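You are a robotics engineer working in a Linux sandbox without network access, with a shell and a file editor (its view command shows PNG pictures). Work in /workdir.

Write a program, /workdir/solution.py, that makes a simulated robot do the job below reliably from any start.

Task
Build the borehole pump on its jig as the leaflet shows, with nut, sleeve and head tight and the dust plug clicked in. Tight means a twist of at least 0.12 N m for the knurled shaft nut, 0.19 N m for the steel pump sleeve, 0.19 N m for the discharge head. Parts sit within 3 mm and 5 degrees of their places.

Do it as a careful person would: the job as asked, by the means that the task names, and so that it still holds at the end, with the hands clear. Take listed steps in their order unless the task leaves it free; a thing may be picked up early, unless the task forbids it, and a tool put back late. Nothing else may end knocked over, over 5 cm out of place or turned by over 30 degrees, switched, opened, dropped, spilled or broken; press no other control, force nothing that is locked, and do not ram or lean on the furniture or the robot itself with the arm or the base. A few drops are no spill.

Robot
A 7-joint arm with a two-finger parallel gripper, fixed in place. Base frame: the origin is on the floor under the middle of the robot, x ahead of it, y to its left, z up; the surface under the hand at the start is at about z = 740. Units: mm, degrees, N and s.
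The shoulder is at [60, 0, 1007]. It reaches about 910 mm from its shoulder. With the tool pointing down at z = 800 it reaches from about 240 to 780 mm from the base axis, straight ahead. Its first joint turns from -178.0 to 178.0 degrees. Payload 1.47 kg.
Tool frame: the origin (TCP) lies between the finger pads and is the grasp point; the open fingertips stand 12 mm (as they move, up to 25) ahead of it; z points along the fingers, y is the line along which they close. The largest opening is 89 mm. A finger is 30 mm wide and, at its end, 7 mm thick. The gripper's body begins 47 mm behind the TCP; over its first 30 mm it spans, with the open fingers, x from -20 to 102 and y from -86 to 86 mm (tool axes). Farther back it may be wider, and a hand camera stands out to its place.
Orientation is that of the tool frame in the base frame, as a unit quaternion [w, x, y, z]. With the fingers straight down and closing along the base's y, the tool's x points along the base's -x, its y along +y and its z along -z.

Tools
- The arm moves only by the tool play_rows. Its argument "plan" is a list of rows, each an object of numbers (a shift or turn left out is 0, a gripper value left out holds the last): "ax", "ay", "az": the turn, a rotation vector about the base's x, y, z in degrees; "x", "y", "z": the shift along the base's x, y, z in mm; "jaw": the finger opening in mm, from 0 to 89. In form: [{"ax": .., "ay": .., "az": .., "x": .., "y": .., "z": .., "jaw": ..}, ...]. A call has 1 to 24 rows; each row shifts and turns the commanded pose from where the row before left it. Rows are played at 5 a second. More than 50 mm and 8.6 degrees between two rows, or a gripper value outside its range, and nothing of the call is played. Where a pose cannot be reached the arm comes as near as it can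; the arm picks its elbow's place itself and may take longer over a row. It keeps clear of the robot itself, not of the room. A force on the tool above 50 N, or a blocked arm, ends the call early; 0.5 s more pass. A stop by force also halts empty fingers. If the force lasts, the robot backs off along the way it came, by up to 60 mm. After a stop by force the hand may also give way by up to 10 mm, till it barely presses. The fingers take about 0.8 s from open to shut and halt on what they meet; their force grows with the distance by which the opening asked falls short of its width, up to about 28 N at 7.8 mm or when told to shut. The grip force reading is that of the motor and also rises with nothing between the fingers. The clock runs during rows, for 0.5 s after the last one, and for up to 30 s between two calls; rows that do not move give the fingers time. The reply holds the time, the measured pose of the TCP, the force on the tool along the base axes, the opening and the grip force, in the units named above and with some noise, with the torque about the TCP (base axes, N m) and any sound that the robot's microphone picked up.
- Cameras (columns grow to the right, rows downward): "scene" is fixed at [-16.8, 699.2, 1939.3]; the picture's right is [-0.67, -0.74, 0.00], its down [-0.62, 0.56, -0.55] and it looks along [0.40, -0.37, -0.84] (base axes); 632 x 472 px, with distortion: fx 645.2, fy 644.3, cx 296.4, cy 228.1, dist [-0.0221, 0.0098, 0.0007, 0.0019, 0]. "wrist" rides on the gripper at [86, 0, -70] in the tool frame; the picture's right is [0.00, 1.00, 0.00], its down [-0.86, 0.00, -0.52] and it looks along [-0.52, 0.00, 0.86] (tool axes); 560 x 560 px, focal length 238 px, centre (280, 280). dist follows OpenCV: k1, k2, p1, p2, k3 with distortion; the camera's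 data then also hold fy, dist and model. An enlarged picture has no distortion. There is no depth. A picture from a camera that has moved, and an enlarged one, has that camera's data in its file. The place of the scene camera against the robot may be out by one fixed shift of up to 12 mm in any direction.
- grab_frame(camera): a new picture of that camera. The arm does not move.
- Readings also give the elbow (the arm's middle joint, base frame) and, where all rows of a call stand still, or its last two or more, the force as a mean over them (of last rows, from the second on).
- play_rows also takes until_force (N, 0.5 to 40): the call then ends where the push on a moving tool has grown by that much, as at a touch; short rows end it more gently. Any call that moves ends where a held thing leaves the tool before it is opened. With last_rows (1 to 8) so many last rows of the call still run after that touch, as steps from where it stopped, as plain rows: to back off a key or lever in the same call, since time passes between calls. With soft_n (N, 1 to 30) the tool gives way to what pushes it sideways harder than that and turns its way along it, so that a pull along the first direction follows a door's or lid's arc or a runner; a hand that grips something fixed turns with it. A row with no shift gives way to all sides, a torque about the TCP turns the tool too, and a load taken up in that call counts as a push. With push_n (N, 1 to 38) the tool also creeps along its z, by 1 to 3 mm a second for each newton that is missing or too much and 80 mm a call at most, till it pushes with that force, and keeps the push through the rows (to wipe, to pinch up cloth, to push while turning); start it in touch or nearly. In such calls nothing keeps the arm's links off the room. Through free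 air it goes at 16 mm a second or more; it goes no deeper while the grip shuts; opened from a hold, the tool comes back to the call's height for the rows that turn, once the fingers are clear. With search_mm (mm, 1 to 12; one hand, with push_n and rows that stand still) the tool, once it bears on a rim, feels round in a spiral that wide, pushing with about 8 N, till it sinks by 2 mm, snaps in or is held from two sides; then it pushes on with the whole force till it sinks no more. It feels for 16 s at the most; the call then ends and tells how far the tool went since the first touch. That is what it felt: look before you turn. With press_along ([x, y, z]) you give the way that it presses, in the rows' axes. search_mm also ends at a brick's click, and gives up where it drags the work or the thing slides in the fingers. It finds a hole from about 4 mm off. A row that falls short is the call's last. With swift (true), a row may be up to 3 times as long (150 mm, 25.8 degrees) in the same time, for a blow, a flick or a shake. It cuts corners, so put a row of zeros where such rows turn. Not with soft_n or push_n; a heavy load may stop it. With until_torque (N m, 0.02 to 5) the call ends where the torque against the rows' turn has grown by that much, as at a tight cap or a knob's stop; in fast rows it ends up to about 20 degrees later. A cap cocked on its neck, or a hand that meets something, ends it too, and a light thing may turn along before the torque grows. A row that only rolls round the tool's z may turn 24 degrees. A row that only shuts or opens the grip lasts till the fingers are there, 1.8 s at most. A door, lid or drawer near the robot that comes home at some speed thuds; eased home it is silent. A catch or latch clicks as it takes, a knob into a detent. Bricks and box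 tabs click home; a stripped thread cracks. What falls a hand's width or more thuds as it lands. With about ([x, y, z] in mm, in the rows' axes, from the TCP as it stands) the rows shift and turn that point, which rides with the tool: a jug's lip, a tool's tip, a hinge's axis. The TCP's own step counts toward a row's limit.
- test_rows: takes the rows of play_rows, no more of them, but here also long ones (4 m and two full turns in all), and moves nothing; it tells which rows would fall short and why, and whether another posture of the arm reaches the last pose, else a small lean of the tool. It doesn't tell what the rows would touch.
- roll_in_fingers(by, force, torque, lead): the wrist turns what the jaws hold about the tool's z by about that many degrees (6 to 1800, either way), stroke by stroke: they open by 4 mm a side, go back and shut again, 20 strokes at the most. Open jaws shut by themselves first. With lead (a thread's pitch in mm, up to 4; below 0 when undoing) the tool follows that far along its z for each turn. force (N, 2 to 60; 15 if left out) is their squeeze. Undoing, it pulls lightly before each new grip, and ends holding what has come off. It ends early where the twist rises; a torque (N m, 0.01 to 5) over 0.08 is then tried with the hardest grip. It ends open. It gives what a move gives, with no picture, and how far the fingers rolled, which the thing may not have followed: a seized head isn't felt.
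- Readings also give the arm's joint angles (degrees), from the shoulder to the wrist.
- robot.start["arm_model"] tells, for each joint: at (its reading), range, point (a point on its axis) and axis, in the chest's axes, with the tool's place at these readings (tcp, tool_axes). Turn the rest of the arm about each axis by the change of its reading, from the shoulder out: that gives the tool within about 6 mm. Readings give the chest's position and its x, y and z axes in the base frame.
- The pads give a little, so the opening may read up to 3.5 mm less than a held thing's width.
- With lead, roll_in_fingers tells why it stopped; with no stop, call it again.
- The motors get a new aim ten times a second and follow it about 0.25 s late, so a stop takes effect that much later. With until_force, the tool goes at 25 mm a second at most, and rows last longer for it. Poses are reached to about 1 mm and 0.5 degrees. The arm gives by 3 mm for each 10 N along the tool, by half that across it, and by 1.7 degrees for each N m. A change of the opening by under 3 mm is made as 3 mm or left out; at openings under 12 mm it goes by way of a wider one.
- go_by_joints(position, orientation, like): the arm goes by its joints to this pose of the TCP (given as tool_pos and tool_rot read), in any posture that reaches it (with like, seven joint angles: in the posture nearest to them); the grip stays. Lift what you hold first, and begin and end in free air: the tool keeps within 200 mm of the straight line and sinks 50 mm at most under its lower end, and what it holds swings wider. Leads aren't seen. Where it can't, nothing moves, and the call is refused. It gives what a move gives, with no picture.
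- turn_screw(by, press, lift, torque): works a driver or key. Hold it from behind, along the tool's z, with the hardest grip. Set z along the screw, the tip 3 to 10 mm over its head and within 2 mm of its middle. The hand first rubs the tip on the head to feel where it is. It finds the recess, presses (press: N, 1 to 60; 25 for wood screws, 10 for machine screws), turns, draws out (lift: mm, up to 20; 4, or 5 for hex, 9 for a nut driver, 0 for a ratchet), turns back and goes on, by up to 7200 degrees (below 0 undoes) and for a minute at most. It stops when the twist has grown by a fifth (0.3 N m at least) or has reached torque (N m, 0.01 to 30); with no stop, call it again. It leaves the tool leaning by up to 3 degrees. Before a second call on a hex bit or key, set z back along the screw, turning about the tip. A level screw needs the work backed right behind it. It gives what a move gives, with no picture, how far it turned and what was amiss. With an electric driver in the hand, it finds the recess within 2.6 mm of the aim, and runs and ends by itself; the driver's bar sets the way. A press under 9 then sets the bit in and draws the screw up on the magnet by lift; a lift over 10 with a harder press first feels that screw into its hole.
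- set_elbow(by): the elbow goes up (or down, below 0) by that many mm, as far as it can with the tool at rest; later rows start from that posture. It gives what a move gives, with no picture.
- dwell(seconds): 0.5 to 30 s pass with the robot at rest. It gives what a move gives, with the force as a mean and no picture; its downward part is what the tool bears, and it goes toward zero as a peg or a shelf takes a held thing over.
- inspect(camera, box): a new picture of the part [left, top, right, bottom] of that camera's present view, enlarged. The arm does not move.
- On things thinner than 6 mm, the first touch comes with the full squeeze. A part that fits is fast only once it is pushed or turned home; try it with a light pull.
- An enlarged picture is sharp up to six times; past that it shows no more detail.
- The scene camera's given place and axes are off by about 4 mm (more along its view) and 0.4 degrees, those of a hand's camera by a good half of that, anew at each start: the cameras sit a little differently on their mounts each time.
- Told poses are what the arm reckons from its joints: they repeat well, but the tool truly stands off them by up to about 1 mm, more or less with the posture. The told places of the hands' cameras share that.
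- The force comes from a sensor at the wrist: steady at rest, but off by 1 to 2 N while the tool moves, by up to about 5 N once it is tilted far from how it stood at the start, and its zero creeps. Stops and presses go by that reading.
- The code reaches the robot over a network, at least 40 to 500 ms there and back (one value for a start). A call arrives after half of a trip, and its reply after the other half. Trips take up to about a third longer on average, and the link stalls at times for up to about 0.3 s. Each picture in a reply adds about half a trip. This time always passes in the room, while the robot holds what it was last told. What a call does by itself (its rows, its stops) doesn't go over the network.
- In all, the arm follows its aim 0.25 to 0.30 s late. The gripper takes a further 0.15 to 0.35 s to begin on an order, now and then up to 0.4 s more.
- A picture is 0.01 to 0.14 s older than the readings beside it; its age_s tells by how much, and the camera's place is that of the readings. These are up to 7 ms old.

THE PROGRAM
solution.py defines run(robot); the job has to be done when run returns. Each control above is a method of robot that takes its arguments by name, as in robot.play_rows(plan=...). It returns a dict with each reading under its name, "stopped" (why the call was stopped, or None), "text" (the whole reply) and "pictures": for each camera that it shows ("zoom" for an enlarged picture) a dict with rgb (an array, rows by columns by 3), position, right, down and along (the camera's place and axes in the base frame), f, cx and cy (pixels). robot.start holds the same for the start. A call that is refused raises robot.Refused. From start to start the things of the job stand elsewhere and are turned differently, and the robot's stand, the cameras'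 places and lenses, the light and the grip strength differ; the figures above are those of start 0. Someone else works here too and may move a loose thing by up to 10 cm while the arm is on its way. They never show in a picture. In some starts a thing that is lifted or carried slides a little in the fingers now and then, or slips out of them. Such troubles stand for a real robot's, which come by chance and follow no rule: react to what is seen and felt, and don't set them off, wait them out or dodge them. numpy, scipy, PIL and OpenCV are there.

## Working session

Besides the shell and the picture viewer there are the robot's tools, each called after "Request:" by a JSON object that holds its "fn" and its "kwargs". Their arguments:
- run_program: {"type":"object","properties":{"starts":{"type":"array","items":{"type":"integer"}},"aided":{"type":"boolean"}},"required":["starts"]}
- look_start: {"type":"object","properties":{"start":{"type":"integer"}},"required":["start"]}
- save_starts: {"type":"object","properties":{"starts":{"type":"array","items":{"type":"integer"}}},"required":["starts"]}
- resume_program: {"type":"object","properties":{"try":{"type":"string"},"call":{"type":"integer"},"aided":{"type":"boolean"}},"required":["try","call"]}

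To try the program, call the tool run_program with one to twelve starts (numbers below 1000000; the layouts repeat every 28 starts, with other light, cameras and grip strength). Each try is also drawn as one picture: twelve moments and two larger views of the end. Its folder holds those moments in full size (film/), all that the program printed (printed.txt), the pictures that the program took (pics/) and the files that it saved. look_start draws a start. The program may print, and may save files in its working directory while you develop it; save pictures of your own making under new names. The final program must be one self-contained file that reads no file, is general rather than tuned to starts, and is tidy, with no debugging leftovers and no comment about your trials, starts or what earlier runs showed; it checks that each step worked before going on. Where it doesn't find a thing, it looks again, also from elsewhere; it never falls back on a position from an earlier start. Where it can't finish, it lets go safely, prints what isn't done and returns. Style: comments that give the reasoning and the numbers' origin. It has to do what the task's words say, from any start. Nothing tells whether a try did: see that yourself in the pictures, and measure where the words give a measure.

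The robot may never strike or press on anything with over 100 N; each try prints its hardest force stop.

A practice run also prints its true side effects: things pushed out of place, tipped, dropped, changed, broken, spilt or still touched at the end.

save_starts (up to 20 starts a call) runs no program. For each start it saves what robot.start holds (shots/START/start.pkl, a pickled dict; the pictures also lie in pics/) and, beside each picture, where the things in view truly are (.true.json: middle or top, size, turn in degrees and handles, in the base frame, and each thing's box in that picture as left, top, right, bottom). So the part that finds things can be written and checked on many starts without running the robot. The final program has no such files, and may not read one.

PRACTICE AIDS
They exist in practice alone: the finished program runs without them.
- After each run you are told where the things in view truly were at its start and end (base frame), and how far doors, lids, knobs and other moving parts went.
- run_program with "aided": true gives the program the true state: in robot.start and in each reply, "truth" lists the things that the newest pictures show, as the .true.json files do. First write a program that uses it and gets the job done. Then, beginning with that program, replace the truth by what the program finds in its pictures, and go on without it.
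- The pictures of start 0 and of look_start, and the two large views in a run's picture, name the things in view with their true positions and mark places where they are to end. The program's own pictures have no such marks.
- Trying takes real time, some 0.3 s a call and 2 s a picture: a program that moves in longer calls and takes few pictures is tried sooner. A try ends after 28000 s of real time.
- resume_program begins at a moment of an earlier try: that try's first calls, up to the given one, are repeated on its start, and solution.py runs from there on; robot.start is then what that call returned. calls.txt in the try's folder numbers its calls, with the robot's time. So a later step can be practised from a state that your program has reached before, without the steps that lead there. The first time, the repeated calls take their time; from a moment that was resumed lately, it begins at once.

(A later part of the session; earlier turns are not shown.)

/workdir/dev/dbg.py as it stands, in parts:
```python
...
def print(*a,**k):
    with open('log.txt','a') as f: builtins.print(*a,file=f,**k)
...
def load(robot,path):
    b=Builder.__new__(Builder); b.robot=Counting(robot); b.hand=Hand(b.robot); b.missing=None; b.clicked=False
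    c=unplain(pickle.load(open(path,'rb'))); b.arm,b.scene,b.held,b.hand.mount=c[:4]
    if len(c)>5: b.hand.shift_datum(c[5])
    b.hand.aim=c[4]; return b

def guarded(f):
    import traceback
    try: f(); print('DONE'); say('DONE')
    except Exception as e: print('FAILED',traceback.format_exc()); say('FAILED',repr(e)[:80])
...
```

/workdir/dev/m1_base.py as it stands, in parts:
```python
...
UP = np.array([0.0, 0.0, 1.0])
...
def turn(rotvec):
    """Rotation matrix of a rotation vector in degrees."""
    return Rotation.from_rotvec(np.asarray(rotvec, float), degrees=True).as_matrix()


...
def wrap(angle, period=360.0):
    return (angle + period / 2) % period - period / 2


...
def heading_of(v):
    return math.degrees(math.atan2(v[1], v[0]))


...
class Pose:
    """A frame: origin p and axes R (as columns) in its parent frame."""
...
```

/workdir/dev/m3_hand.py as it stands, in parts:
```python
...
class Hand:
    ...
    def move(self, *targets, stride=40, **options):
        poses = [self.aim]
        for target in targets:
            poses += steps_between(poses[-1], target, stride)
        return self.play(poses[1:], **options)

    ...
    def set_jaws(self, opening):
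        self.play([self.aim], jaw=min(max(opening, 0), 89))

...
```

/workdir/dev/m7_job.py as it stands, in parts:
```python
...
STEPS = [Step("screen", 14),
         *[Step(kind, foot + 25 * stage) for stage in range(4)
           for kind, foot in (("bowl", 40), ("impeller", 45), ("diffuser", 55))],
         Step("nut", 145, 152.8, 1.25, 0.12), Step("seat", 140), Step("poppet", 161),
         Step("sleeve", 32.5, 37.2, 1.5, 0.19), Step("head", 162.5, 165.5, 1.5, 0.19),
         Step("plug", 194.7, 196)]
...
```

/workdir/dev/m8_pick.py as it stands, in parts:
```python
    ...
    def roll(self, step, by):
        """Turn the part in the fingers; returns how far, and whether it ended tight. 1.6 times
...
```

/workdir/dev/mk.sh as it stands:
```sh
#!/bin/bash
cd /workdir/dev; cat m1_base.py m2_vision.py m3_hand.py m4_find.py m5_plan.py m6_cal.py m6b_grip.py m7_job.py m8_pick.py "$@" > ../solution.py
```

```bash
cd /workdir/dev; sed -n 1,270p m8_pick.py
```

```text
    # Planning grips

    def place_for(self, height):
        """The pose on the pump's axis at this height over the table."""
        return Pose(vec(*self.scene.jig.p[:2], TABLE + height), self.scene.jig.R)

    def lift_from(self, part):
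        """How far a part has to rise from a pose to be free of the pump, or of its neighbours."""
        if self.scene.on_pump(part.p):
            return max(self.scene.pump_top() + ENTRY - part.p[2], 30)
        return HOVER

    def work_costs(self, tools, part, opening, without):
        """What it costs to take or leave a part with the tool at each of these poses."""
        blocks = blocks_of(self.scene, without, self.scene.on_pump(part.p))
        return rate(self.arm, tools, opening, blocks, self.lift_from(part))

    def place_costs(self, grip, targets, without=None):
        """The cost of leaving the part at each target, and the hand's twist there."""
        tools = [grip.tool_for(target) for target in targets]
        return (self.work_costs(tools, targets[0], grip.width + RELEASE, without),
                np.array([carry_terms(tool)[0] for tool in tools]))

    def held_costs(self, targets):
        """The cost of leaving the held part at each target. A real grip is never quite the
        planned one, and lowering stops at a touch, so 3 mm of height are forgiven."""
        return with_twist(*self.place_costs(self.held, [target.shifted(3 * UP) for target in targets]),
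                          self.hand.pose)

    def best_grip(self, thing, grips, targets):
        """The cheapest grip that also serves to leave the thing at a target: (cost, grip)."""
        if not grips or not targets:
            return np.inf, None
        cost = self.work_costs([grip.tool for grip in grips], thing.pose, grips[0].width + APPROACH, thing)
        later = {}
        for i in np.flatnonzero(np.isfinite(cost)):
            if grips[i].style not in later:
                later[grips[i].style] = self.place_costs(grips[i], targets, thing)
            cost[i] += with_twist(*later[grips[i].style], grips[i].tool).min()
        for i in cheapest(cost, 12):
            if self.way_to(grips[i].tool.shifted(self.lift_from(thing.pose) * UP)):
                return cost[i], grips[i]
        return np.inf, None

    def stations(self, without=None):
        """Bare places within easy reach, well apart, those with the most room first."""
        places = np.array([vec(*SHOULDER[:2], TABLE) + radius * level(azimuth)
                           for radius in range(380, 621, 30) for azimuth in range(-55, 56, 4)])
        room = np.min([block.distance(places) for block in blocks_of(self.scene, without)], axis=0)
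        bare = cv2.erode(self.scene.bare.astype(np.uint8), np.ones((17, 17), np.uint8))
        room *= bare[tuple(np.round((places[:, :2] - GRID_ORIGIN) / GRID).astype(int).T)]
        # The forearm needs room beside the pump as well; beyond that, a short way is best.
        merit = np.minimum(room, 130) - np.abs(apart(places, self.scene.jig.p) - 250) / 10 \
            - apart(places, without.middle if without else self.hand.pose.p) / 20
        chosen = []
        for i in np.argsort(-merit):
            if room[i] > 50 and all(apart(places[i], other) > 90 for other in chosen):
                chosen.append(places[i])
        return chosen[:6]

    # Taking hold and letting go

    def close_up(self, kind, pose):
        return self.hand.look(pose.apply(centre_of(kind)), size_of(kind) + 12)

    def lose(self, thing):
        self.scene.forget(thing)
        self.missing = thing

    def sight(self, thing, grip, span):
        """Look at a thing from where the hand is, and move a grip on it to where it is now."""
        view = self.close_up(thing.kind, grip.part)
        pose, score = fit_part(view, thing.kind, [grip.part], table_freedoms(thing), span,
                               self.scene.hiders())
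        dbg(view, thing.kind, pose, 'sight', score, pose.p - grip.part.p)  # DBG
        if score < SEEN:
            self.lose(thing)
            raise Trouble(f"the {thing.kind} is not where it was")
        swivel = 0 if thing.flat else heading_of(pose.axis) - heading_of(grip.part.axis)
        motion = Pose(pose.p, turn(swivel * UP)) * Pose(-grip.part.p)
        thing.pose = pose if thing.lean < 45 else pose.spun_like(motion * grip.part)
        return replace(grip, part=thing.pose, tool=motion * grip.tool)

    def pick(self, thing, grip):
        """Take a thing and lift it. It is looked at twice on the way, as it may have been moved."""
        above = self.lift_from(thing.pose) * UP
        print('  pick', thing.kind, thing.pose.p, round(thing.lean), grip.style, carry_terms(grip.tool).round())  # DBG
        self.travel(grip.tool.shifted(above))
        self.hand.set_jaws(grip.width + APPROACH)
        grip = self.sight(thing, grip, 8)
        self.move(grip.tool.shifted(above))
        self.move(grip.tool, stride=5, until_force=5)
        grip = self.sight(thing, grip, 4)
        if np.linalg.norm(grip.tool.p - self.hand.aim.p) > 1:
            self.move(grip.tool)
        self.hand.set_jaws(0)
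        if abs(self.hand.opening - grip.width) > WIDTH_ERROR:
            self.hand.set_jaws(grip.width + APPROACH)
            self.lose(thing)
            raise Trouble(f"the jaws did not close on the {thing.kind}")
        # The jaws centre the part between them.
        closing = self.hand.pose.R[:, 1]
        self.held = replace(grip, tool=self.hand.pose,
                            part=grip.part.shifted(closing * (closing @ (self.hand.pose.p - thing.middle))))
        self.scene.forget(thing)
        self.lift()

    def lift(self):
        """Raise the held part straight up, off the pump or to the height for carrying."""
        part = self.held_pose()
        if not self.scene.on_pump(part.p):
            underside = self.hand.pose.apply(self.load_points())[:, 2].min()
            self.move(self.hand.aim.shifted(max(TABLE + CARRY - underside, 1) * UP), stride=15)
            return
        stuck = self.hand.move(self.hand.aim.shifted(self.lift_from(part) * UP), stride=5, until_force=15)
        self.check_grip()
        if stuck:
            self.abandon()
            raise Trouble(f"the {self.missing.kind} is stuck on the pump")

    def measure_held(self):
        """Find the part in the fingers: it can slide along the pads and pivot between them."""
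        kind, tool, pose = self.held.kind, self.hand.pose, self.held_pose()
        view = self.close_up(kind, pose)
        x, y, z = tool.R.T
        freedoms = freedoms_of(shifts=[2 * x, 0.7 * y, 2 * z], turns=[2 * y, 0.3 * x, 0.3 * z])
        others = self.scene.hiders()
        fitted, score = fit_part(view, kind, [pose], freedoms, 4, others)
        pads = tool.apply(vec(0, 0, 15))
        # Small slides are always looked for; a wide pivot only if nothing fits well.
        for sags, most, enough in (((-3, 0, 3, 6, 9), 12, 1), ((0, 6), 90, SEEN + 0.1)):
            if score < enough:
                moved = [Pose(pads - sag * UP, turn(pitch * y)) * pose.shifted(-pads)
                         for sag in sags for pitch in range(-most, most + 1, 6)]
                far, far_score = fit_part(view, kind, moved, freedoms, 9, others)
                if far_score > score + 0.04:
                    fitted, score = far, far_score
        dbg(view, kind, fitted, 'held', score, far_score, fitted.p - pose.p, rotvec(fitted.R @ pose.R.T))  # DBG
        if score > SEEN:
            # The spin only matters on the shaft; on the table the jaws are to stay level.
            self.held = replace(self.held, tool=tool,
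                                part=fitted if self.scene.on_pump(pose.p) else fitted.spun_like(pose))
        return score > SEEN

    def hover(self, targets, lift):
        """Carry the part over the best of the targets; returns that target, or None."""
        best = [targets[i] for i in cheapest(self.held_costs(targets), 5)]
        index = self.carry([self.held.tool_for(target.shifted(lift * UP)) for target in best])
        return None if index is None else best[index]

    def lower(self, target, beyond):
        """Lower the part onto a target until it bears; returns how far above that it stands.
        A stop comes a quarter of a second late, so the last millimetres are crept."""
        def height():
            centre = centre_of(self.held.kind)
            return self.held_pose().apply(centre)[2] - target.apply(centre)[2]

        above, tool = max(height(), 4), self.held.tool_for(target)
        self.move(tool.shifted(above * UP))
        if above < 9 or not self.hand.move(tool.shifted(7 * UP), stride=5, until_force=5):
            self.check_grip()
            self.hand.move(tool.shifted(-beyond * UP), stride=1.5, until_force=5)
        self.check_grip()
        print('  lower', self.held_pose().p - target.p, self.hand.force)  # DBG
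        return height()

    def release(self, rise):
        width, self.held = self.held.width, None
        self.hand.set_jaws(width + RELEASE)
        if rise:
            self.move(self.hand.aim.shifted(rise * UP), stride=15)

    def set_down(self, targets):
        """Leave the held part on the table at one of the targets; returns it as a thing, or
        None if this grip can't."""
        for _ in range(2):
            target = self.hover(targets, 25)
            if target is None:
                return None
            self.measure_held()
            if np.isfinite(self.held_costs([target])[0]):
                break
        else:
            return None
        if self.lower(target, beyond=15) > 12:
            self.lift()
            self.scene.things.append(Thing("unknown", Pose(target.p), size=(60, 60)))
            raise Trouble("something is in the way on the table")
        thing = Thing(self.held.kind, target, CERTAIN)
        self.scene.things.append(thing)
        self.release(HOVER)
        return thing

    def put_aside(self):
        """Put the held part on a bare place, upright if the grip allows, else as it hangs."""
        kind, axes = self.held.kind, self.held_pose().R
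        for upright, station in itertools.product((True, False), self.stations()):
            if upright:
                thing = self.set_down(spun(Pose(station)))
            else:
                middle = station + (axis_height(kind, lean_of(axes[:, 2]), HEIGHT[kind] / 2) + 5) * UP
                hanging = Pose(-axes @ centre_of(kind), axes)
                thing = self.let_topple([pose * hanging for pose in spun(Pose(middle), 15)])
            if thing:
                return thing
        raise Trouble(f"there is no room to put the {kind} down")

    def let_topple(self, targets):
        """Set the held part down where it may not stay, so that it has to be looked at again."""
        thing = self.set_down(targets)
        if thing:
            self.lose(thing)
        return thing

    # Getting a part into the right grip

    def transfer(self, thing, grips, targets_at, leave):
        """Move a thing to a bare place, if it can be; `targets_at` gives its possible poses there."""
        for station in self.stations(thing) if grips else ():
            targets = targets_at(station)
            cost, grip = self.best_grip(thing, grips, targets)
            if np.isfinite(cost):
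                self.pick(thing, grip)
                left = leave(targets)
                if left is None:
                    raise Trouble(f"the {thing.kind} can't be put down with this grip")
                return left
        return None

    def stand_up(self, thing, grips):
        return self.transfer(thing, grips, lambda station: spun(Pose(station)), self.set_down)

    def turn_over(self, thing):
        """Turn a fallen part towards upright. The hand tilts through 97 degrees, so a part that
        lies on its back takes two goes, resting on its rim in between."""
        for gap, lean in itertools.product((0, 7), righting_leans(thing)):
            def targets_at(station):
                return [resting(thing.kind, station, heading, lean).shifted(gap * UP)
                        for heading in range(0, 360, 15)]
            if self.transfer(thing, grips_on_rim(thing, lean, gap), targets_at, self.let_topple):
                return True
        return False

    def lay_sleeve_down(self, thing):
        """Lay the sleeve where the hand can take it again from either end."""
        def targets_at(station):
            poses = [resting("sleeve", station, heading, 90) for heading in range(0, 360, 15)]
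            cost = self.work_costs([pose * tool_across(0, 70) for pose in poses], Pose(station),
                                   GRIPS["sleeve"][0] + APPROACH, thing)
            both = cost + np.roll(cost, len(poses) // 2)
            return [pose for pose, c in zip(poses, both) if np.isfinite(c) and c < both.min() + 2]

        top = thing.pose.axis
        laid = self.transfer(thing, grips_across(thing, True), targets_at, self.set_down)
        if laid and top @ thing.pose.axis < 0:
            laid.pose = flipped("sleeve", laid.pose)
        return laid

    def rearrange(self, thing):
        """One move that brings a thing nearer to standing free and upright, if there is one."""
        if thing.kind != "sleeve":
            return self.stand_up(thing, grips_on_top(thing, ALL_TILTS)) or self.turn_over(thing)
        if thing.lean < 30:
            grips = grips_on_top(thing, TILTS)
        else:
            grips = [] if thing.flat else grips_across(thing, thing.score < CERTAIN)
        return self.stand_up(thing, grips) or self.lay_sleeve_down(thing)

    def make_room(self, thing):
        """Move one of a thing's neighbours out of the hand's way, if that can be done."""
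```

```bash
cd /workdir/dev; sed -n 271,510p m8_pick.py; cat dbg.py acc.py pr.py
```

```text
        neighbours = [other for other in self.scene.things if other is not thing
                      and other.kind != "unknown" and apart(other.middle, thing.middle) < 170]
        return any(self.rearrange(other)
                   for other in sorted(neighbours, key=lambda other: apart(other.middle, thing.middle)))

    def locate(self, kind, worth):
        """The part of a kind that is best to take. It and its neighbours are looked at afresh."""
        for _ in range(5):
            if self.missing:
                missing, self.missing = self.missing, None
                self.search(missing)
            if not self.scene.of_kind(kind):
                self.search(Thing(kind, self.scene.jig))
            old = min(self.scene.of_kind(kind), key=worth)
            if not self.scene.on_pump(old.middle):
                self.scene.update(self.look_down(old.middle))
            for thing in self.scene.of_kind(kind):
                if apart(thing.middle, old.middle) < 30:
                    return thing
            self.missing = old
        raise Trouble(f"the {kind} keeps moving")

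    def fetch(self, step):
        """Take a part in a grip that fits it to the pump, by way of a bare place if need be.
        Takes nothing if the part turns out to be home already."""
        def direct(thing):
            if thing.kind == "sleeve" and thing.lean > 30:
                return np.inf, None
            # Threads are turned about the tool's axis, so they need an upright hand.
            return self.best_grip(thing, grips_on_top(thing, (0,) if step.lead else TILTS),
                                  spun(self.place_for(step.bearing)))

        def worth(thing):
            # One on the pump is in the way. Near ones get harder to take as the pump grows.
            if self.scene.on_pump(thing.middle):
                return -1
            return min(direct(thing)[0], 50) / 10 + apart(thing.middle, self.scene.jig.p) / 100 \
                + 10 * sum(apart(thing.middle, place) < 20 for place in stuck)

        stuck = []
        for _ in range(10):
            thing = self.locate(step.kind, worth)
            if self.is_home(step, thing.pose):
                self.scene.forget(thing)
                return
            cost, grip = direct(thing)
            if np.isfinite(cost):
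                self.pick(thing, grip)
                return
            if not (self.rearrange(thing) or self.make_room(thing)):
                stuck.append(thing.middle)
        raise Trouble(f"the {step.kind} is out of reach")

    # Fitting a part to the pump

    def is_home(self, step, pose):
        """Whether a part at this pose needs nothing more. Only turning shows a thread to be tight."""
        return (step.touch is None or self.clicked) and apart(pose.p, self.scene.jig.p) < 3 \
            and abs(pose.p[2] - TABLE - step.foot) < step.slack and lean_of(pose.axis) < 4

    def insert(self, step):
        """Bring the held part down to where it first bears. If it lands on a rim, it is
        measured again and tried a little to each side."""
        targets = spun(self.place_for(step.bearing), 60 if step.kind == "impeller" else 10)
        target = self.hover(targets, self.scene.pump_top() + ENTRY - targets[0].p[2])
        for shift, spin in PROBES if target else ():
            if not self.measure_held() or np.isinf(self.held_costs([target])[0]):
                break
            above = self.lower(Pose(target.p + shift, target.R @ turn([0, 0, spin])), beyond=4)
            if above < step.slack:
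                return above
            self.move(self.hand.aim.shifted(6 * UP))
        self.lift()
        self.put_aside()
        raise Trouble(f"the {step.kind} does not go on")

    def roll(self, step, by):
        """Turn the part in the fingers; returns how far, and whether it ended tight. 1.6 times
        the task's twist is asked for, to cover the wrist sensor's drift. Weak fingers may slip
        short of that; the reply then tells what they reached."""
        reply = self.hand.read(self.robot.roll_in_fingers(
            by=by, force=20, lead=math.copysign(step.lead, by), torque=step.torque * (1.6 if by > 0 else 5)))
        self.hand.aim = self.hand.pose
        print('  roll', reply["fingers rolled"], self.hand.pose.p, self.hand.opening, reply["stopped"])  # DBG
        stop = reply["stopped"] or ""
        if self.hand.opening < GRIPS[step.kind][0] - WIDTH_ERROR:
            self.hand.set_jaws(GRIPS[step.kind][0] + APPROACH)
            raise Trouble(f"the fingers came off the {step.kind}")
        reached = re.search(r"about (\d+\.\d+) N m", stop)
        tight = "torque asked for" in stop or (reached is not None and float(reached[1]) > 1.15 * step.torque)
        return abs(reply["fingers rolled"]), tight

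    def screw(self, step):
        """Turn the held part until it is tight. A jolt, as when the thread catches, also stops
        the turning, so a stop only counts if it repeats without headway. A part that stays jammed
        in the first half of its thread is cocked; one that still spins after half as many turns
        again has not caught. Either is undone and taken off."""
        thread = 360 * (step.touch - step.foot) / step.lead
        # The part may have slid in the fingers, so they take it anew, on the pump's axis.
        grip = max(grips_on_top(Thing(step.kind, self.place_for(step.touch)), (0,)),
                   key=lambda grip: grip.tool.R[:, 1] @ self.hand.aim.R[:, 1])
        self.abandon()
        self.move(grip.tool)
        total, stops = 0, 0
        while total < 1.5 * thread + 360 and stops < (2 if total > thread / 2 else 6):
            rolled, tight = self.roll(step, min(1.5 * thread + 450 - total, 1800))
            total += rolled if tight else max(rolled, 90)
            stops = tight * (1 + stops * (rolled < 30))
        if stops > 1 and total > thread / 2 and not FORCE_UNDO.pop(step.kind, 0):
            return
        if not stops:
            self.hand.move(grip.tool)
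        back = 360 + (total if stops else 0)
        while back > 90:
            back -= max(self.roll(step, -min(back, 1800))[0], 90)
        self.hand.set_jaws(0)
        self.held = replace(grip, tool=self.hand.pose, part=self.hand.pose * grip.in_hand)
        self.missing = None
        raise Trouble(f"the {step.kind} did not run down its thread")

    def press_plug(self, step):
        """Push the plug home with the closed fingertips, no harder than it takes to snap."""
        tips = self.place_for(step.touch + HEIGHT["plug"] + finger_tip(0)).p
        tool = Pose(tips, hand_axes(azimuth_of(tips), 0))
        self.travel(tool.shifted(15 * UP))
        self.hand.set_jaws(0)
        self.hand.move(tool.shifted(-4 * UP), stride=1.5, until_force=3)
        for push in (24, 34):
            if not self.clicked:
                self.hand.play([self.hand.aim] * 16, push_n=push)
                self.hand.aim = self.hand.pose
                self.clicked = any(sound in str(self.hand.reply.get("heard")) for sound in ("snap", "click"))
        self.move(self.hand.aim.shifted(40 * UP))
        self.hand.set_jaws(60)

    def seen_home(self, step):
        """Whether a picture from just above shows the part in its place."""
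        home = self.place_for(step.foot)
        view = self.close_up(step.kind, home)
        freedoms = freedoms_of(shifts=np.diag([1.5, 1.5, 2]), turns=np.eye(3)[:2] * 2)
        pose, score = fit_part(view, step.kind, [home, home.shifted(4 * UP)], freedoms, 3,
                               self.scene.hiders())
        dbg(view, step.kind, pose, 'placed', score, pose.p - home.p, lean_of(pose.axis))  # DBG
        return score > SEEN and self.is_home(step, pose)

    def fit(self, step):
        """One attempt at one step of the leaflet."""
        if self.held:
            self.put_aside()
        self.fetch(step)
        if self.held is None:
            return
        if self.insert(step) < -HOME_ERROR and step.lead and step.kind in SYMMETRIC:
            # The ends look alike, but only one takes the thread; the other slides on past it.
            self.lift()
            thing = self.put_aside()
            thing.pose = flipped(step.kind, thing.pose)
            raise Trouble(f"the {step.kind} was upside down")
        if step.lead:
            self.screw(step)
            home = True
        else:
            self.abandon()
            self.move(self.hand.aim.shifted((15 if step.foot < 100 else 30) * UP), stride=15)
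            if step.kind == "plug":
                self.press_plug(step)
            home = self.seen_home(step)
        self.hand.move(self.hand.aim.shifted(self.lift_from(self.hand.aim) * UP), stride=20)
        if not home:
            raise Trouble(f"the {step.kind} is not seen to be home")
        self.missing = None

    # The whole job

    def back_off(self):
        """Get the hand up and out of whatever it was at."""
        if self.held:
            self.lift()
        else:
            self.hand.move(self.hand.aim.shifted(self.lift_from(self.hand.aim) * UP), stride=15)

    def persist(self, action, *arguments):
        """Try an action again after each trouble; the last trouble is passed on."""
        for attempt in range(1, ATTEMPTS + 1):
            try:
                if attempt > 1:
                    self.back_off()
                return action(*arguments)
            except (Trouble, self.robot.Refused) as trouble:
                print('TROUBLE', self.robot.n, trouble)  # DBG
                if attempt == ATTEMPTS:
                    raise

    def build(self):
        for action in (self.find_jig, self.calibrate, self.survey):
            self.persist(action)
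        print(collections.Counter(t.kind for t in self.scene.things))  # DBG
        self.carry_on()

    def carry_on(self, last=99):
        for step in STEPS[len(self.scene.fitted):last]:
            save(self, len(self.scene.fitted))  # DBG
            self.persist(self.fit, step)
            self.scene.fitted.append((step.kind, self.place_for(step.foot)))

    def retire(self):
        """End with an empty hand, well clear of everything. A part that finds no bare place
        is lowered until it bears, so that it does not fall."""
        troubles = (Trouble, self.robot.Refused)
        with suppress(*troubles):
            if self.held:
                self.lift()
                self.put_aside()
        if self.held:
            self.hand.move(self.hand.aim.shifted((TABLE - self.hand.aim.p[2]) * UP), stride=5, until_force=5)
            self.release(0)
        with suppress(*troubles):
            self.back_off()
            self.look_down(self.survey_points()[0])


def run(robot):
    robot = Counting(robot)  # DBG
    builder = Builder(robot)
    try:
        builder.build()
        print("The pump is built: nut, sleeve and head are tight, and the plug has clicked in.")
        print('DONE'); say('DONE')  # DBG
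    except Exception as trouble:
        print('FAILED', traceback.format_exc()); say('FAILED', repr(trouble)[:80])  # DBG
        left = ", ".join(step.kind for step in STEPS[len(builder.scene.fitted):])
        print(f"Giving up, because {trouble}. Not fitted: {left}.")
    builder.retire()
import pickle,time,collections,traceback
np.set_printoptions(precision=2, suppress=True, linewidth=170)
NDBG=[0]
import builtins
say=builtins.print
def print(*a,**k):
    with open('log.txt','a') as f: builtins.print(*a,file=f,**k)
def dbg(v,kind,pose,tag,*a,others=()):
    NDBG[0]+=1
    im=(255*(v.rgb[:,:,::-1]/255.)**.7).astype(np.uint8).copy()
    _,P,T=visible_edges(v,kind,pose,others)
    if len(P):
      for u in v.project(pose.apply(P)): cv2.circle(im,(int(u[0]*16),int(u[1]*16)),20,(255,0,255),-1,cv2.LINE_AA,4)
    cv2.putText(im,'%d %s %s'%(NDBG[0],kind,tag),(5,25),0,.9,(0,255,255),2)
    cv2.imwrite('d%03d.jpg'%NDBG[0],im)
    print('  #%d'%NDBG[0],kind,tag,*[round(x,2) if isinstance(x,float) else x for x in a])
class Counting:
    def __init__(s,r): s.r=r; s.n=0; s.start=r.start; s.Refused=r.Refused
    def __getattr__(s,k):
        f=getattr(s.r,k)
        def g(**a):
            out=f(**a); s.n+=1; return out
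        return g
def plain(o):
    if isinstance(o,(Pose,Thing,Scene,Arm,Grip)): return ('O',type(o).__name__,{k:plain(v) for k,v in o.__dict__.items() if k!='cells'})
    if isinstance(o,(list,tuple)): return ('L',type(o).__name__,[plain(v) for v in o])
    return o
def unplain(o):
    if isinstance(o,tuple) and o[0]=='O':
        c=globals()[o[1]]; x=Scene() if c is Scene else c.__new__(c); x.__dict__.update({k:unplain(v) for k,v in o[2].items()}); return x
    if isinstance(o,tuple): return {'list':list,'tuple':tuple}[o[1]](unplain(v) for v in o[2])
    return o
def save(b,name):
    pickle.dump(plain((b.arm,b.scene,b.held,b.hand.mount,b.hand.aim,b.hand.datum)),open('ck_%s.pkl'%name,'wb')); print('CK',name,'call',b.robot.n,'t',b.hand.reply['t'])
def load(robot,path):
    b=Builder.__new__(Builder); b.robot=Counting(robot); b.hand=Hand(b.robot); b.missing=None; b.clicked=False
    c=unplain(pickle.load(open(path,'rb'))); b.arm,b.scene,b.held,b.hand.mount=c[:4]
    if len(c)>5: b.hand.shift_datum(c[5])
    b.hand.aim=c[4]; return b

def guarded(f):
    import traceback
    try: f(); print('DONE'); say('DONE')
    except Exception as e: print('FAILED',traceback.format_exc()); say('FAILED',repr(e)[:80])
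FORCE_UNDO={}

class Clumsy(Builder):
    """dev only: drops every part once"""
    def fetch(self, step):
        if step.kind in self.flip:
            self.flip.remove(step.kind); k=step.kind
            th=self.locate(k,lambda t:apart(t.middle,self.scene.jig.p))
            at=lambda l,g:(lambda st:[resting(k,st,h,l).shifted(g*UP) for h in range(0,360,15)])
            for g in (0,4,8,14):
                if self.transfer(th,[Grip(k,(62,),P,P*tool_on_top(k,0,62),GRIPS[k][0]) for P in spun(Pose(th.pose.p))],at(90,g),self.let_topple): break
            th=self.locate(k,lambda t:0)
            print('ACCIDENT',k,'side',round(th.lean))
            if 80<th.lean<100 and k not in ('screen',):
                self.transfer(th,grips_on_rim(th,160,8),at(160,8),self.let_topple)
                th=self.locate(k,lambda t:0)
            print('ACCIDENT',k,'flipped',round(th.lean))
            if k=='nut' and th.lean>170: th.pose=flipped(k,th.pose)
        return super().fetch(step)
    def insert(self, step):
        n=len(self.scene.fitted)
        if n not in self.done and self.rng.random()<self.rate:
            self.done.add(n)
            mode=self.rng.choice(self.modes)
            targets = spun(self.place_for(step.bearing), 60 if step.kind == "impeller" else 10)
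            cost = with_twist(*self.place_costs(self.held, targets), self.hand.pose)
            goal=self.held.tool_for(targets[cost.argmin()].shifted((self.scene.pump_top()+ENTRY-targets[0].p[2])*UP))
            tools=low_route(self.arm,self.scene,self.hand.aim,goal,self.hand.opening,self.load_points()) or []
            if mode=='tumble' and step.kind!='sleeve':
                st=self.stations()[0]
                lean=self.rng.choice([90,105,115,120])
                P=[self.held.tool_for(Pose(st+(RADIUS[step.kind]+25)*UP,turn([0,0,h])@turn([0,lean,0])@turn([0,0,s]))) for h in range(0,360,30) for s in range(0,360,30)]
                c=rate(self.arm,P,self.held.width,blocks_of(self.scene),0)
                if not np.isfinite(c).any():
                    P=[p.shifted(25*UP) for p in P]; c=rate(self.arm,P,self.held.width,blocks_of(self.scene),0)
                if np.isfinite(c).any(): self.travel(P[c.argmin()])
            elif tools:
                k={'any':self.rng.integers(1,len(tools)+1),'late':max(1,len(tools)-self.rng.integers(0,7))}.get(mode,1)
                self.move(*tools[:k])
            print('ACCIDENT',n,step.kind,mode,'call',self.robot.n,self.held_pose().p-self.scene.jig.p,round(lean_of(self.held_pose().axis)))
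            self.missing=Thing(self.held.kind,self.held_pose())
            self.release(0); raise Trouble('accident')
        return super().insert(step)
    def locate(self,kind,worth):
        return super().locate(kind,lambda t:worth(t)-20*(t.score==CERTAIN))
def clumsy(b,modes,rate=1,seed=0):
    b.__class__=Clumsy; b.done=set(); b.flip=set(); b.modes=modes; b.rate=rate
    b.rng=np.random.default_rng(int(abs(b.robot.start['tool_pos'][0])*10)+seed); return b
class Probe(Builder):
    def screw(self, step):
        super().screw(step); h=self.hand
        z=h.steady_twist(); h.set_jaws(0); out=[h.steady_twist()-z]; a0=heading_of(h.pose.R[:,1]); A=[]
        for i in range(10):
            h.move(Pose(h.aim.p,turn(-(1 if i<6 else 3)*UP)@h.aim.R)); out.append(h.steady_twist()-z); A.append(wrap(a0-heading_of(h.pose.R[:,1])))
            if out[-1]>3*step.torque: break
        print('PROBE',step.kind,round(z,2),np.array(out),np.array(A).round(1))
        h.set_jaws(GRIPS[step.kind][0]+10)
def run(robot):
    guarded(Probe(Counting(robot)).build)
```

```bash
cd /workdir/dev; cat m4_find.py | sed -n 95,264p; cat rs.sh ra.sh rb.sh c.sh ed.py off.py
```

```text
def table_freedoms(thing):
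    """How a part can move on the table: one that leans or lies can also swivel."""
    return freedoms_of(shifts=np.eye(3)[:2] * 3, turns=[] if thing.flat else [3 * UP])


def blobs_of(mask):
    """The connected pieces of a mask that are larger than specks."""
    _, labels, stats, _ = cv2.connectedComponentsWithStats(grown(mask, 1).astype(np.uint8))
    return [(labels == label) & mask for label in np.flatnonzero(stats[1:, cv2.CC_STAT_AREA] > 100) + 1]


def looks_of(view, tint, foreign, blob):
    """A blob's middle and heading, and its looks in the terms of LOOKS."""
    middle, width, length, heading = rectangle_round(view, blob, TABLE + 12)
    colour = np.median(tint[blob], 0) - np.median(tint[grown(blob, 15) & ~foreign], 0)
    hull = cv2.convexHull(np.argwhere(blob).astype(np.int32))
    return middle, heading, vec(width, length, blob.sum() / max(cv2.contourArea(hull), 1), colour[1],
                                colour[0] - colour[1], colour[2] - colour[1])


def is_stain(looks):
    return looks[0] < 8 or math.hypot(*looks[4:]) < 0.1


def oddness(kind, looks):
    """Each term's squared distance from the kind's looks, in spreads."""
    mean, spread = LOOKS[kind]
    return ((looks - mean) / spread) ** 2


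def identify(view, blob, middle, heading, looks):
    """The part that a blob shows, by its looks and then by its edges."""
    best = Thing("unknown", Pose(middle, turn([0, 0, heading])), 0.0, (looks[1], looks[0]))
    for kind in LOOKS:
        odd = oddness(kind, looks).sum()
        if odd < 16:
            lean = 90 if kind == "sleeve" else 0
            place = rectangle_round(view, blob, TABLE + axis_height(kind, lean, HEIGHT[kind] * 0.45))[0]
            guess = Thing(kind, resting(kind, place, heading, lean))
            pose, score = fit_part(view, kind, [guess.pose], table_freedoms(guess), 6)
            score += 0.3 - 0.02 * odd
            if score > max(best.score, 0.4):
                best = Thing(kind, pose, score)
    return best


class Scene:
    """What is known of the table: the jig, the loose things, the leaflet and bare places."""

    def __init__(self):
        self.jig = None
        self.fitted = []        # (kind, pose) of the parts on the jig
        self.things = []
        self.bare = np.zeros(GRID_SHAPE, bool)
        self.paper = np.zeros(GRID_SHAPE, bool)
        cells = np.indices(GRID_SHAPE).transpose(1, 2, 0) * GRID + GRID_ORIGIN
        self.cells = np.dstack([cells, np.full(GRID_SHAPE, TABLE)])

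    def of_kind(self, kind):
        return [thing for thing in self.things if thing.kind == kind]

    def forget(self, thing):
        self.things = [other for other in self.things if other is not thing]

    def pump_columns(self):
        """Radius and top of the columns that enclose the jig's body and what is built on it."""
        columns = [(30.1, TABLE + 12), (27, TABLE + 42), (7, TABLE + HEIGHT["jig"])] \
            + [(RADIUS[kind], pose.p[2] + HEIGHT[kind]) for kind, pose in self.fitted]
        return [a for a in columns if not any(b != a and b[0] >= a[0] and b[1] >= a[1] for b in columns)]

    def pump_top(self):
        return max(top for _, top in self.pump_columns())

    def on_pump(self, point):
        return self.jig is not None and apart(point, self.jig.p) < 25

    def hiders(self):
        """What may hide edges of a part on the pump."""
        return [("jig", self.jig), *self.fitted[-2:]]

    def jig_solids(self):
        """The plate and the pump, each 2.5 mm oversize for blur and the camera's error."""
        solids = [box_corners(-PLATE * (1, 1, 0) - 2.5, PLATE + 2.5)] \
            + [np.r_[ring(radius + 2.5, PLATE[2], 16), ring(radius + 2.5, top + 2.5 - TABLE, 16)]
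               for radius, top in self.pump_columns()]
        return [self.jig.apply(corners) for corners in solids]

    def find_jig(self, view):
        """The jig's plate is a dark blue rectangle in a blob far smaller than the leaflet."""
        tint = table_tint(view)
        count, labels = cv2.connectedComponents(foreign_pixels(tint).astype(np.uint8))
        blue = (tint[..., 2] - tint[..., 1] > 0.22) & (tint[..., 2] - tint[..., 0] > 0.06)
        blue = cv2.morphologyEx(blue.astype(np.uint8), cv2.MORPH_OPEN, np.ones((5, 5), np.uint8)) > 0
        for label in range(1, count):
            blob = labels == label
            if (blob & blue).sum() > max(2000, 0.25 * blob.sum()):
                middle, width, length, heading = rectangle_round(view, blob & blue, TABLE + PLATE[2])
                if max(abs(width - 2 * PLATE[0]), abs(length - 2 * PLATE[1])) < 10:
                    self.jig = Pose(middle, turn([0, 0, wrap(heading - 90, 180)]))

    def update(self, view):
        """Take in a picture from above: forget what is gone, add what is new. Returns the
        middle and looks of each patch that the map did not explain beforehand."""
        tint = table_tint(view)
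        foreign = foreign_pixels(tint)
        hand = silhouette(view, [view.tool.apply(box_corners(low - 2, high + 2))
                                 for low, high in hand_boxes(view.opening)[:7]])
        jig = silhouette(view, self.jig_solids())
        unseen = grown(np.pad(hand[2:-2, 2:-2], 2, constant_values=True), 2)
        bare = ~foreign & ~unseen & ~jig
        self.bare |= self.mapped(view, bare)
        self.things = [thing for thing in self.things if not self.gone(view, bare, thing)]
        known, certain = (grown(silhouette(view, [thing.hull() for thing in self.things
                                                  if thing.score > least]), 4) for least in (0, CERTAIN - 0.1))
        # The table is convex, so what lies outside the hull of its bare pixels is floor or wall.
        floor = ~hulls([np.argwhere(~grown(~bare, 3))[:, ::-1]]) & ~grown(unseen, 8)
        patches = []
        for blob in blobs_of(foreign & ~hand & ~jig & ~floor):
            paper = blob & (tint[..., 1] > 0.15)
            if blob.sum() > 12000 and paper.sum() > 0.4 * blob.sum() \
                    and rectangle_round(view, paper, TABLE)[1] > 90:
                self.paper |= self.mapped(view, paper)
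            elif not (blob & unseen).any():
                middle, heading, looks = looks_of(view, tint, foreign, blob)
                if not is_stain(looks) and certain[blob].mean() < 0.5:
                    self.add(identify(view, blob, middle, heading, looks))
                patches += [looks_of(view, tint, foreign, piece) for piece in blobs_of(blob & ~known)]
        return [(middle, looks) for middle, _, looks in patches if not is_stain(looks)]

    def mapped(self, view, mask):
        """A picture's mask on the table map."""
        pixels = view.project(self.cells).astype(np.float32)
        return cv2.remap(mask.astype(np.uint8), pixels[..., 0], pixels[..., 1], cv2.INTER_NEAREST) > 0

    @staticmethod
    def gone(view, bare, thing):
        """Whether bare table shows where a good share of a thing's upper edge should be."""
        if thing.kind == "unknown":
            points = thing.pose.apply(ring(thing.size[1] / 4, 10, 24))
        elif thing.kind == "sleeve" and not thing.flat:
            points = thing.pose.apply(np.outer(np.linspace(0.1, 0.9, 24) * HEIGHT[thing.kind], UP))
        else:
            points = max((thing.pose.apply(ring(radius, height, 24)) for radius, height in OUTLINE[thing.kind]
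                          if radius == RADIUS[thing.kind]), key=lambda rim: rim[:, 2].mean())
        pixels = np.clip(np.round(view.project(points)).astype(int), 0, WRIST_SIZE - 1)
        return np.mean(~grown(~bare, 3)[pixels[:, 1], pixels[:, 0]]) > 0.4

    def add(self, new):
        """Of two sightings at one place the later one counts, unless it is clearly poorer."""
        def overlap(a, b):
            radii = [RADIUS.get(thing.kind, 20) for thing in (a, b)]
            return apart(a.middle, b.middle) < (max(radii) + 4 if "unknown" in (a.kind, b.kind) else 0.8 * max(radii))

        rivals = [old for old in self.things if overlap(old, new)]
        if all(new.score >= old.score - (0.1 if old.kind == new.kind else 0) for old in rivals):
            self.things = [old for old in self.things if old not in rivals] + [new]

    def leaflet_foot(self):
        """The two ends of the leaflet's front edge: the longest side of its footprint that
        faces the robot. Its picture covers more table than it stands on, so bare cells carve it."""
        footprint = cv2.morphologyEx((self.paper & ~self.bare).astype(np.uint8), cv2.MORPH_OPEN,
                                     np.ones((2, 2), np.uint8)) > 0
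        if footprint.sum() < 50:
            return None
        hull = cv2.convexHull(self.cells[footprint][:, :2].astype(np.float32))
        corners = cv2.approxPolyDP(hull, 1.5 * GRID, True)[:, 0].astype(float)
        ends = np.stack([corners, np.roll(corners, -1, axis=0)], 1)
        return max(ends, key=lambda e: np.dot(unit(e[0] - SHOULDER[:2]), (e[0] - e[1])[::-1] * (1, -1)))


#!/bin/bash
# summary of the logs of run number $1
for d in /workdir/runs/$(printf %03d $1)_*; do echo "== $(basename $d) $(grep CK $d/log.txt | tail -1) $(grep -E '^(DONE|FAILED)' $d/log.txt | cut -c1-6) high=$(grep -c 'HIGH CARRY' $d/log.txt)"; grep -E "TROUBLE|!!" $d/log.txt | grep -vE "torque asked|snap" | cut -c1-${2:-130} | head -${3:-12}; grep Counter $d/log.txt | grep unknown;  grep -A99 FAILED $d/log.txt | tail -3 | cut -c1-150; done
#!/bin/bash
# accident summary: $1 = folder, $2 = first line pattern
grep -E "ACCID|TROUBLE|examine|pick|^CK|^DONE|^FAILED|HIGH|!!|roll" $1/log.txt | grep -v "accident$" | grep -v "torque asked" | awk '/examine/{k=$0; sub(/^ *#[0-9]+/,"",k); if(k==l) next; l=k} {print}' | sed -E 's/\[ *-?[0-9.]+ +-?[0-9.]+ +-?[0-9.]+ *\]( \[\()/\1/; s/\(([0-9.]+), ([0-9]+)\)/\1@\2/g; s/np.float64//g; s/(\.[0-9])[0-9]/\1/3g; s/ +/ /g; s/(([0-9.]+@[0-9]+, ){2}[0-9.]+@[0-9]+)[^]]*/\1/' | awk '/pick/{sub(/\[[^]]*\]$/,"")} /^CK/{next} {print}' | cut -c1-${2:-110}
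#!/bin/bash
/workdir/dev/ra.sh $1 | grep -v examine | sed -E 's/pick ([a-z]+) \[[^]]*\]/\1/; s/ACCIDENT/\nA/; s/\(0, /(/; s/ +;/;/g' | grep -v '!!' | tr '\n' ';' | sed 's/;A/\nA/g; s/;;*/;/g; s/ ;/;/g' | cut -c1-${2:-400}; echo
#!/bin/bash
sed -E 's/ +/ /g; s/np.float64//g; s/the twist at the wrist rose to the torque asked for/TQ/; s/it turns too hard, or the strokes slip, at about/SLIP/; s/the force on the tool changed by as much as was asked.*/TOUCH/; s/; the commanded pose.*one//' | cut -c1-${1:-110}
def sub(f,a,b,n=1):
    s=open(f).read(); assert s.count(a)>=1,(f,a); open(f,'w').write(s.replace(a,b) if n==0 else s.replace(a,b,n))
def between(f,a,b,new):
    s=open(f).read(); i=s.index(a); j=s.index(b,i) if b else len(s); open(f,'w').write(s[:i]+new+s[j:])
import os,glob,json
src=''.join(open('/workdir/dev/'+f).read() for f in open('/workdir/dev/mk.sh').read().split('cat ')[1].split(' "$@"')[0].split())
exec(src+open('/workdir/dev/dbg.py').read().replace("def print(","def _print("))
def loadck(path):
    b=Builder.__new__(Builder)
    b.arm,b.scene,b.held,mount,aim=unplain(pickle.load(open(path,'rb')))[:5]; b.mount=mount; b.aim=aim; return b
```

View /workdir/start0/pics/000_scene.png

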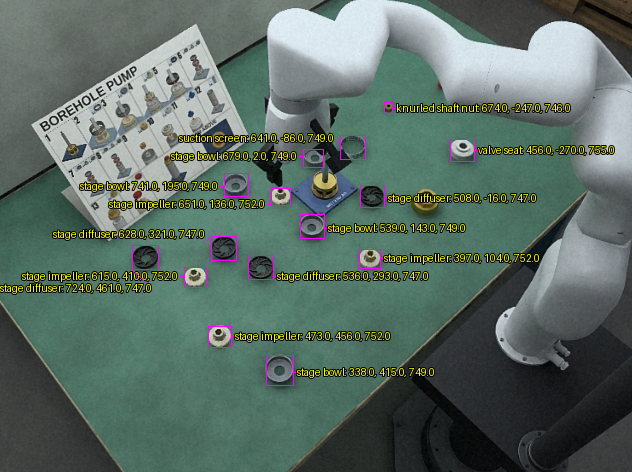

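```bash
cd /workdir/dev; cat > pr.py <<'E'
def run(robot):
    b=load(robot,'/workdir/runs/043_start65/ck_16.pkl'); h=b.hand; h.aim=h.pose; step=STEPS[16]
    def go():
        for i in range(4):
            r,t=b.roll(step,200)
            if not t: break
            start=h.aim; h.set_jaws(0); by=45
            j=h.move(Pose(start.p-step.lead*by/360*UP,turn(-by*UP)@start.R),until_torque=2.5*step.torque)
            print('twist',j,wrap(heading_of(start.R[:,1])-heading_of(h.pose.R[:,1])),h.reply['wrist_torque'],h.force)
            h.set_jaws(68); h.move(Pose(h.aim.p,start.R))
        for i in range(3):
            b.roll(step,1500)
    guarded(go)
E
./mk.sh dbg.py pr.py; grep -n "roll" ../runs/043_start65/log.txt | tail -22 | ./c.sh
```

```text
116: roll 1070.0 [ 595.4 -150.1 918.24] 32.8 None
117: roll 900.0 [ 594.6 -149.8 915.94] 33.2 None
119: roll 462.0 [ 595.6 -150. 914.54] 34.0 TQ
154: roll 0.0 [ 593.5 -149.6 904.44] 75.2 TQ
156: roll -188.0 [ 594.9 -149.9 906.54] 74.5 SLIP 0.67 N m
157: roll -262.0 [ 595.7 -151.7 911.14] 74.8 None
```

Request:
{"fn": "resume_program", "kwargs": {"try": "043_start65", "call": 485}}

```text
start 65: the program ran to its end; ended at 1220 s after 23 calls; force stops 0; side effects: none; picture: runs/050_start65/film.png
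truly, at the start (base frame, mm): suction screen middle [331.0, -396.0, 749.0], turned 153.0 degrees; stage bowl middle [369.0, 53.0, 749.0], turned 149.0 degrees; stage impeller middle [522.0, -129.0, 752.0], turned -81.0 degrees; stage diffuser middle [679.0, 29.0, 747.0], turned -85.0 degrees; stage bowl middle [503.0, -273.0, 749.0], turned 89.0 degrees; stage impeller middle [715.0, 378.0, 752.0], turned -68.0 degrees; stage diffuser middle [611.0, 157.0, 747.0], turned -100.0 degrees; stage bowl middle [555.0, 259.0, 749.0], turned -82.0 degrees; stage impeller middle [477.0, -8.0, 752.0], turned 173.0 degrees; stage diffuser middle [468.0, 209.0, 747.0], turned 64.0 degrees; stage bowl middle [434.0, 322.0, 749.0], turned -66.0 degrees; stage impeller middle [591.0, -38.0, 752.0], turned 67.0 degrees; stage diffuser middle [724.0, 215.0, 747.0], turned -5.0 degrees; valve seat middle [529.0, -571.0, 755.0], turned -169.0 degrees; valve poppet middle [463.0, -359.0, 752.0], turned -13.0 degrees; knurled shaft nut middle [660.0, -39.0, 746.0], turned 6.0 degrees
truly, at the end (base frame, mm): suction screen middle [594.0, -150.0, 763.0], turned -170.0 degrees; valve seat middle [594.0, -150.0, 894.0], turned -139.0 degrees; valve poppet middle [595.0, -150.0, 913.0], turned 9.0 degrees; steel pump sleeve middle [595.0, -150.0, 839.0], turned -95.0 degrees; discharge head middle [437.0, -589.0, 759.0], turned -68.0 degrees; red dust plug middle [659.0, -176.0, 749.0], turned -67.0 degrees; leaflet middle [925.0, 92.0, 873.0], turned -80.0 degrees
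DONE
```

```bash
cd /workdir/dev; cat ../runs/050_start65/log.txt | ./c.sh 150
```

```text
 !! 1049.0 None TQ [ 593.8 -149.7 904.64] 74.5
 roll 0.0 [ 593.8 -149.7 904.64] 74.5 TQ
 !! 1052.6 None stopped in row 3: the torque grew by the amount asked [ 593.9 -149.2 904.54] 60.0
twist stopped in row 3: the torque grew by the amount asked 11.708429651800031 [-0.04, -0.01, -0.34] [-0.5 1.1 0. ]
 !! 1068.0 None TQ [ 594.4 -149.6 904.64] 74.5
 roll 1.0 [ 594.4 -149.6 904.64] 74.5 TQ
 !! 1071.3 None stopped in row 2: the torque grew by the amount asked [ 594.4 -149.6 904.44] 59.5
twist stopped in row 2: the torque grew by the amount asked 2.885866003230035 [0.13, -0.02, -0.32] [-0.5 0.7 -0.1]
 !! 1088.1 None TQ [ 594.3 -149.4 904.34] 75.5
 roll 1.0 [ 594.3 -149.4 904.34] 75.5 TQ
twist None 44.66770021265819 [-0.11, 0.04, 0.15] [ 1.2 2.8 -0.3]
 !! 1109.5 None TQ [ 594.7 -149.7 903.84] 75.2
 roll 1.0 [ 594.7 -149.7 903.84] 75.2 TQ
twist None 44.28368387368977 [-0.01, 0.02, 0.23] [ 0.8 0.3 -0.2]
 !! 1134.2 None TQ [ 595.3 -148.9 904.24] 74.5
 roll 41.0 [ 595.3 -148.9 904.24] 74.5 TQ
 !! 1207.1 None TQ [ 595.7 -150.3 900.84] 75.5
 roll 897.0 [ 595.7 -150.3 900.84] 75.5 TQ
 !! 1220.3 None TQ [ 595.8 -150.4 900.74] 75.5
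 roll 1.0 [ 595.8 -150.4 900.74] 75.5 TQ
DONE
```

```bash
cd /workdir; cat > /tmp/tot.py <<'E'
import glob,re,collections
out=collections.defaultdict(list)
for f in sorted(glob.glob('runs/0[2-4]*/log.txt')):
    n=None; seq=[]
    for l in open(f):
        if l.startswith('CK') or l.startswith('DONE'):
            if seq: out[n].append(seq)
            seq=[]; n=l.split()[1] if l.startswith('CK') else None
        m=re.match(r'\s+roll (-?[\d.]+)',l)
        if m: seq.append(int(float(m[1])))
for n in ('13','16','17'):
    print(n,sorted(sum(s) for s in out[n]))
print([s for s in out['16'] if len(s)>2]); print([s for s in out['17'] if len(s)>2])
E
python3 /tmp/tot.py
```

```text
13 [2152, 2409, 2425, 2432, 2432, 2447, 2447, 2449, 2449, 2449, 2450, 2455, 2455, 2461, 2461, 2465, 2467, 2480, 2602, 2699, 2871, 3102]
16 [-1260, 197, 679, 1039, 1043, 1044, 1053, 1061, 1061, 1064, 1068, 1070, 1070, 1070, 1071, 2859]
17 [-1814, 353, 701, 702, 702, 702, 702, 703, 703, 713, 716, 716, 716, 716, 717, 717]
[[1060, 11, -880, -900, -720, -900, 1069], [1, -450, 30, -450, 1066], [1070, 900, 172, -360, 881, 196], [21, 891, 132, 1, -1010, -395, 1038, 1], [1, 0, 1, 0, 0, 1040, 1], [1, 20, 825, 222, 0]]
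[[703, -880, -900, -900, -540, 703], [715, 1, -900, -176, 712, 1]]
```

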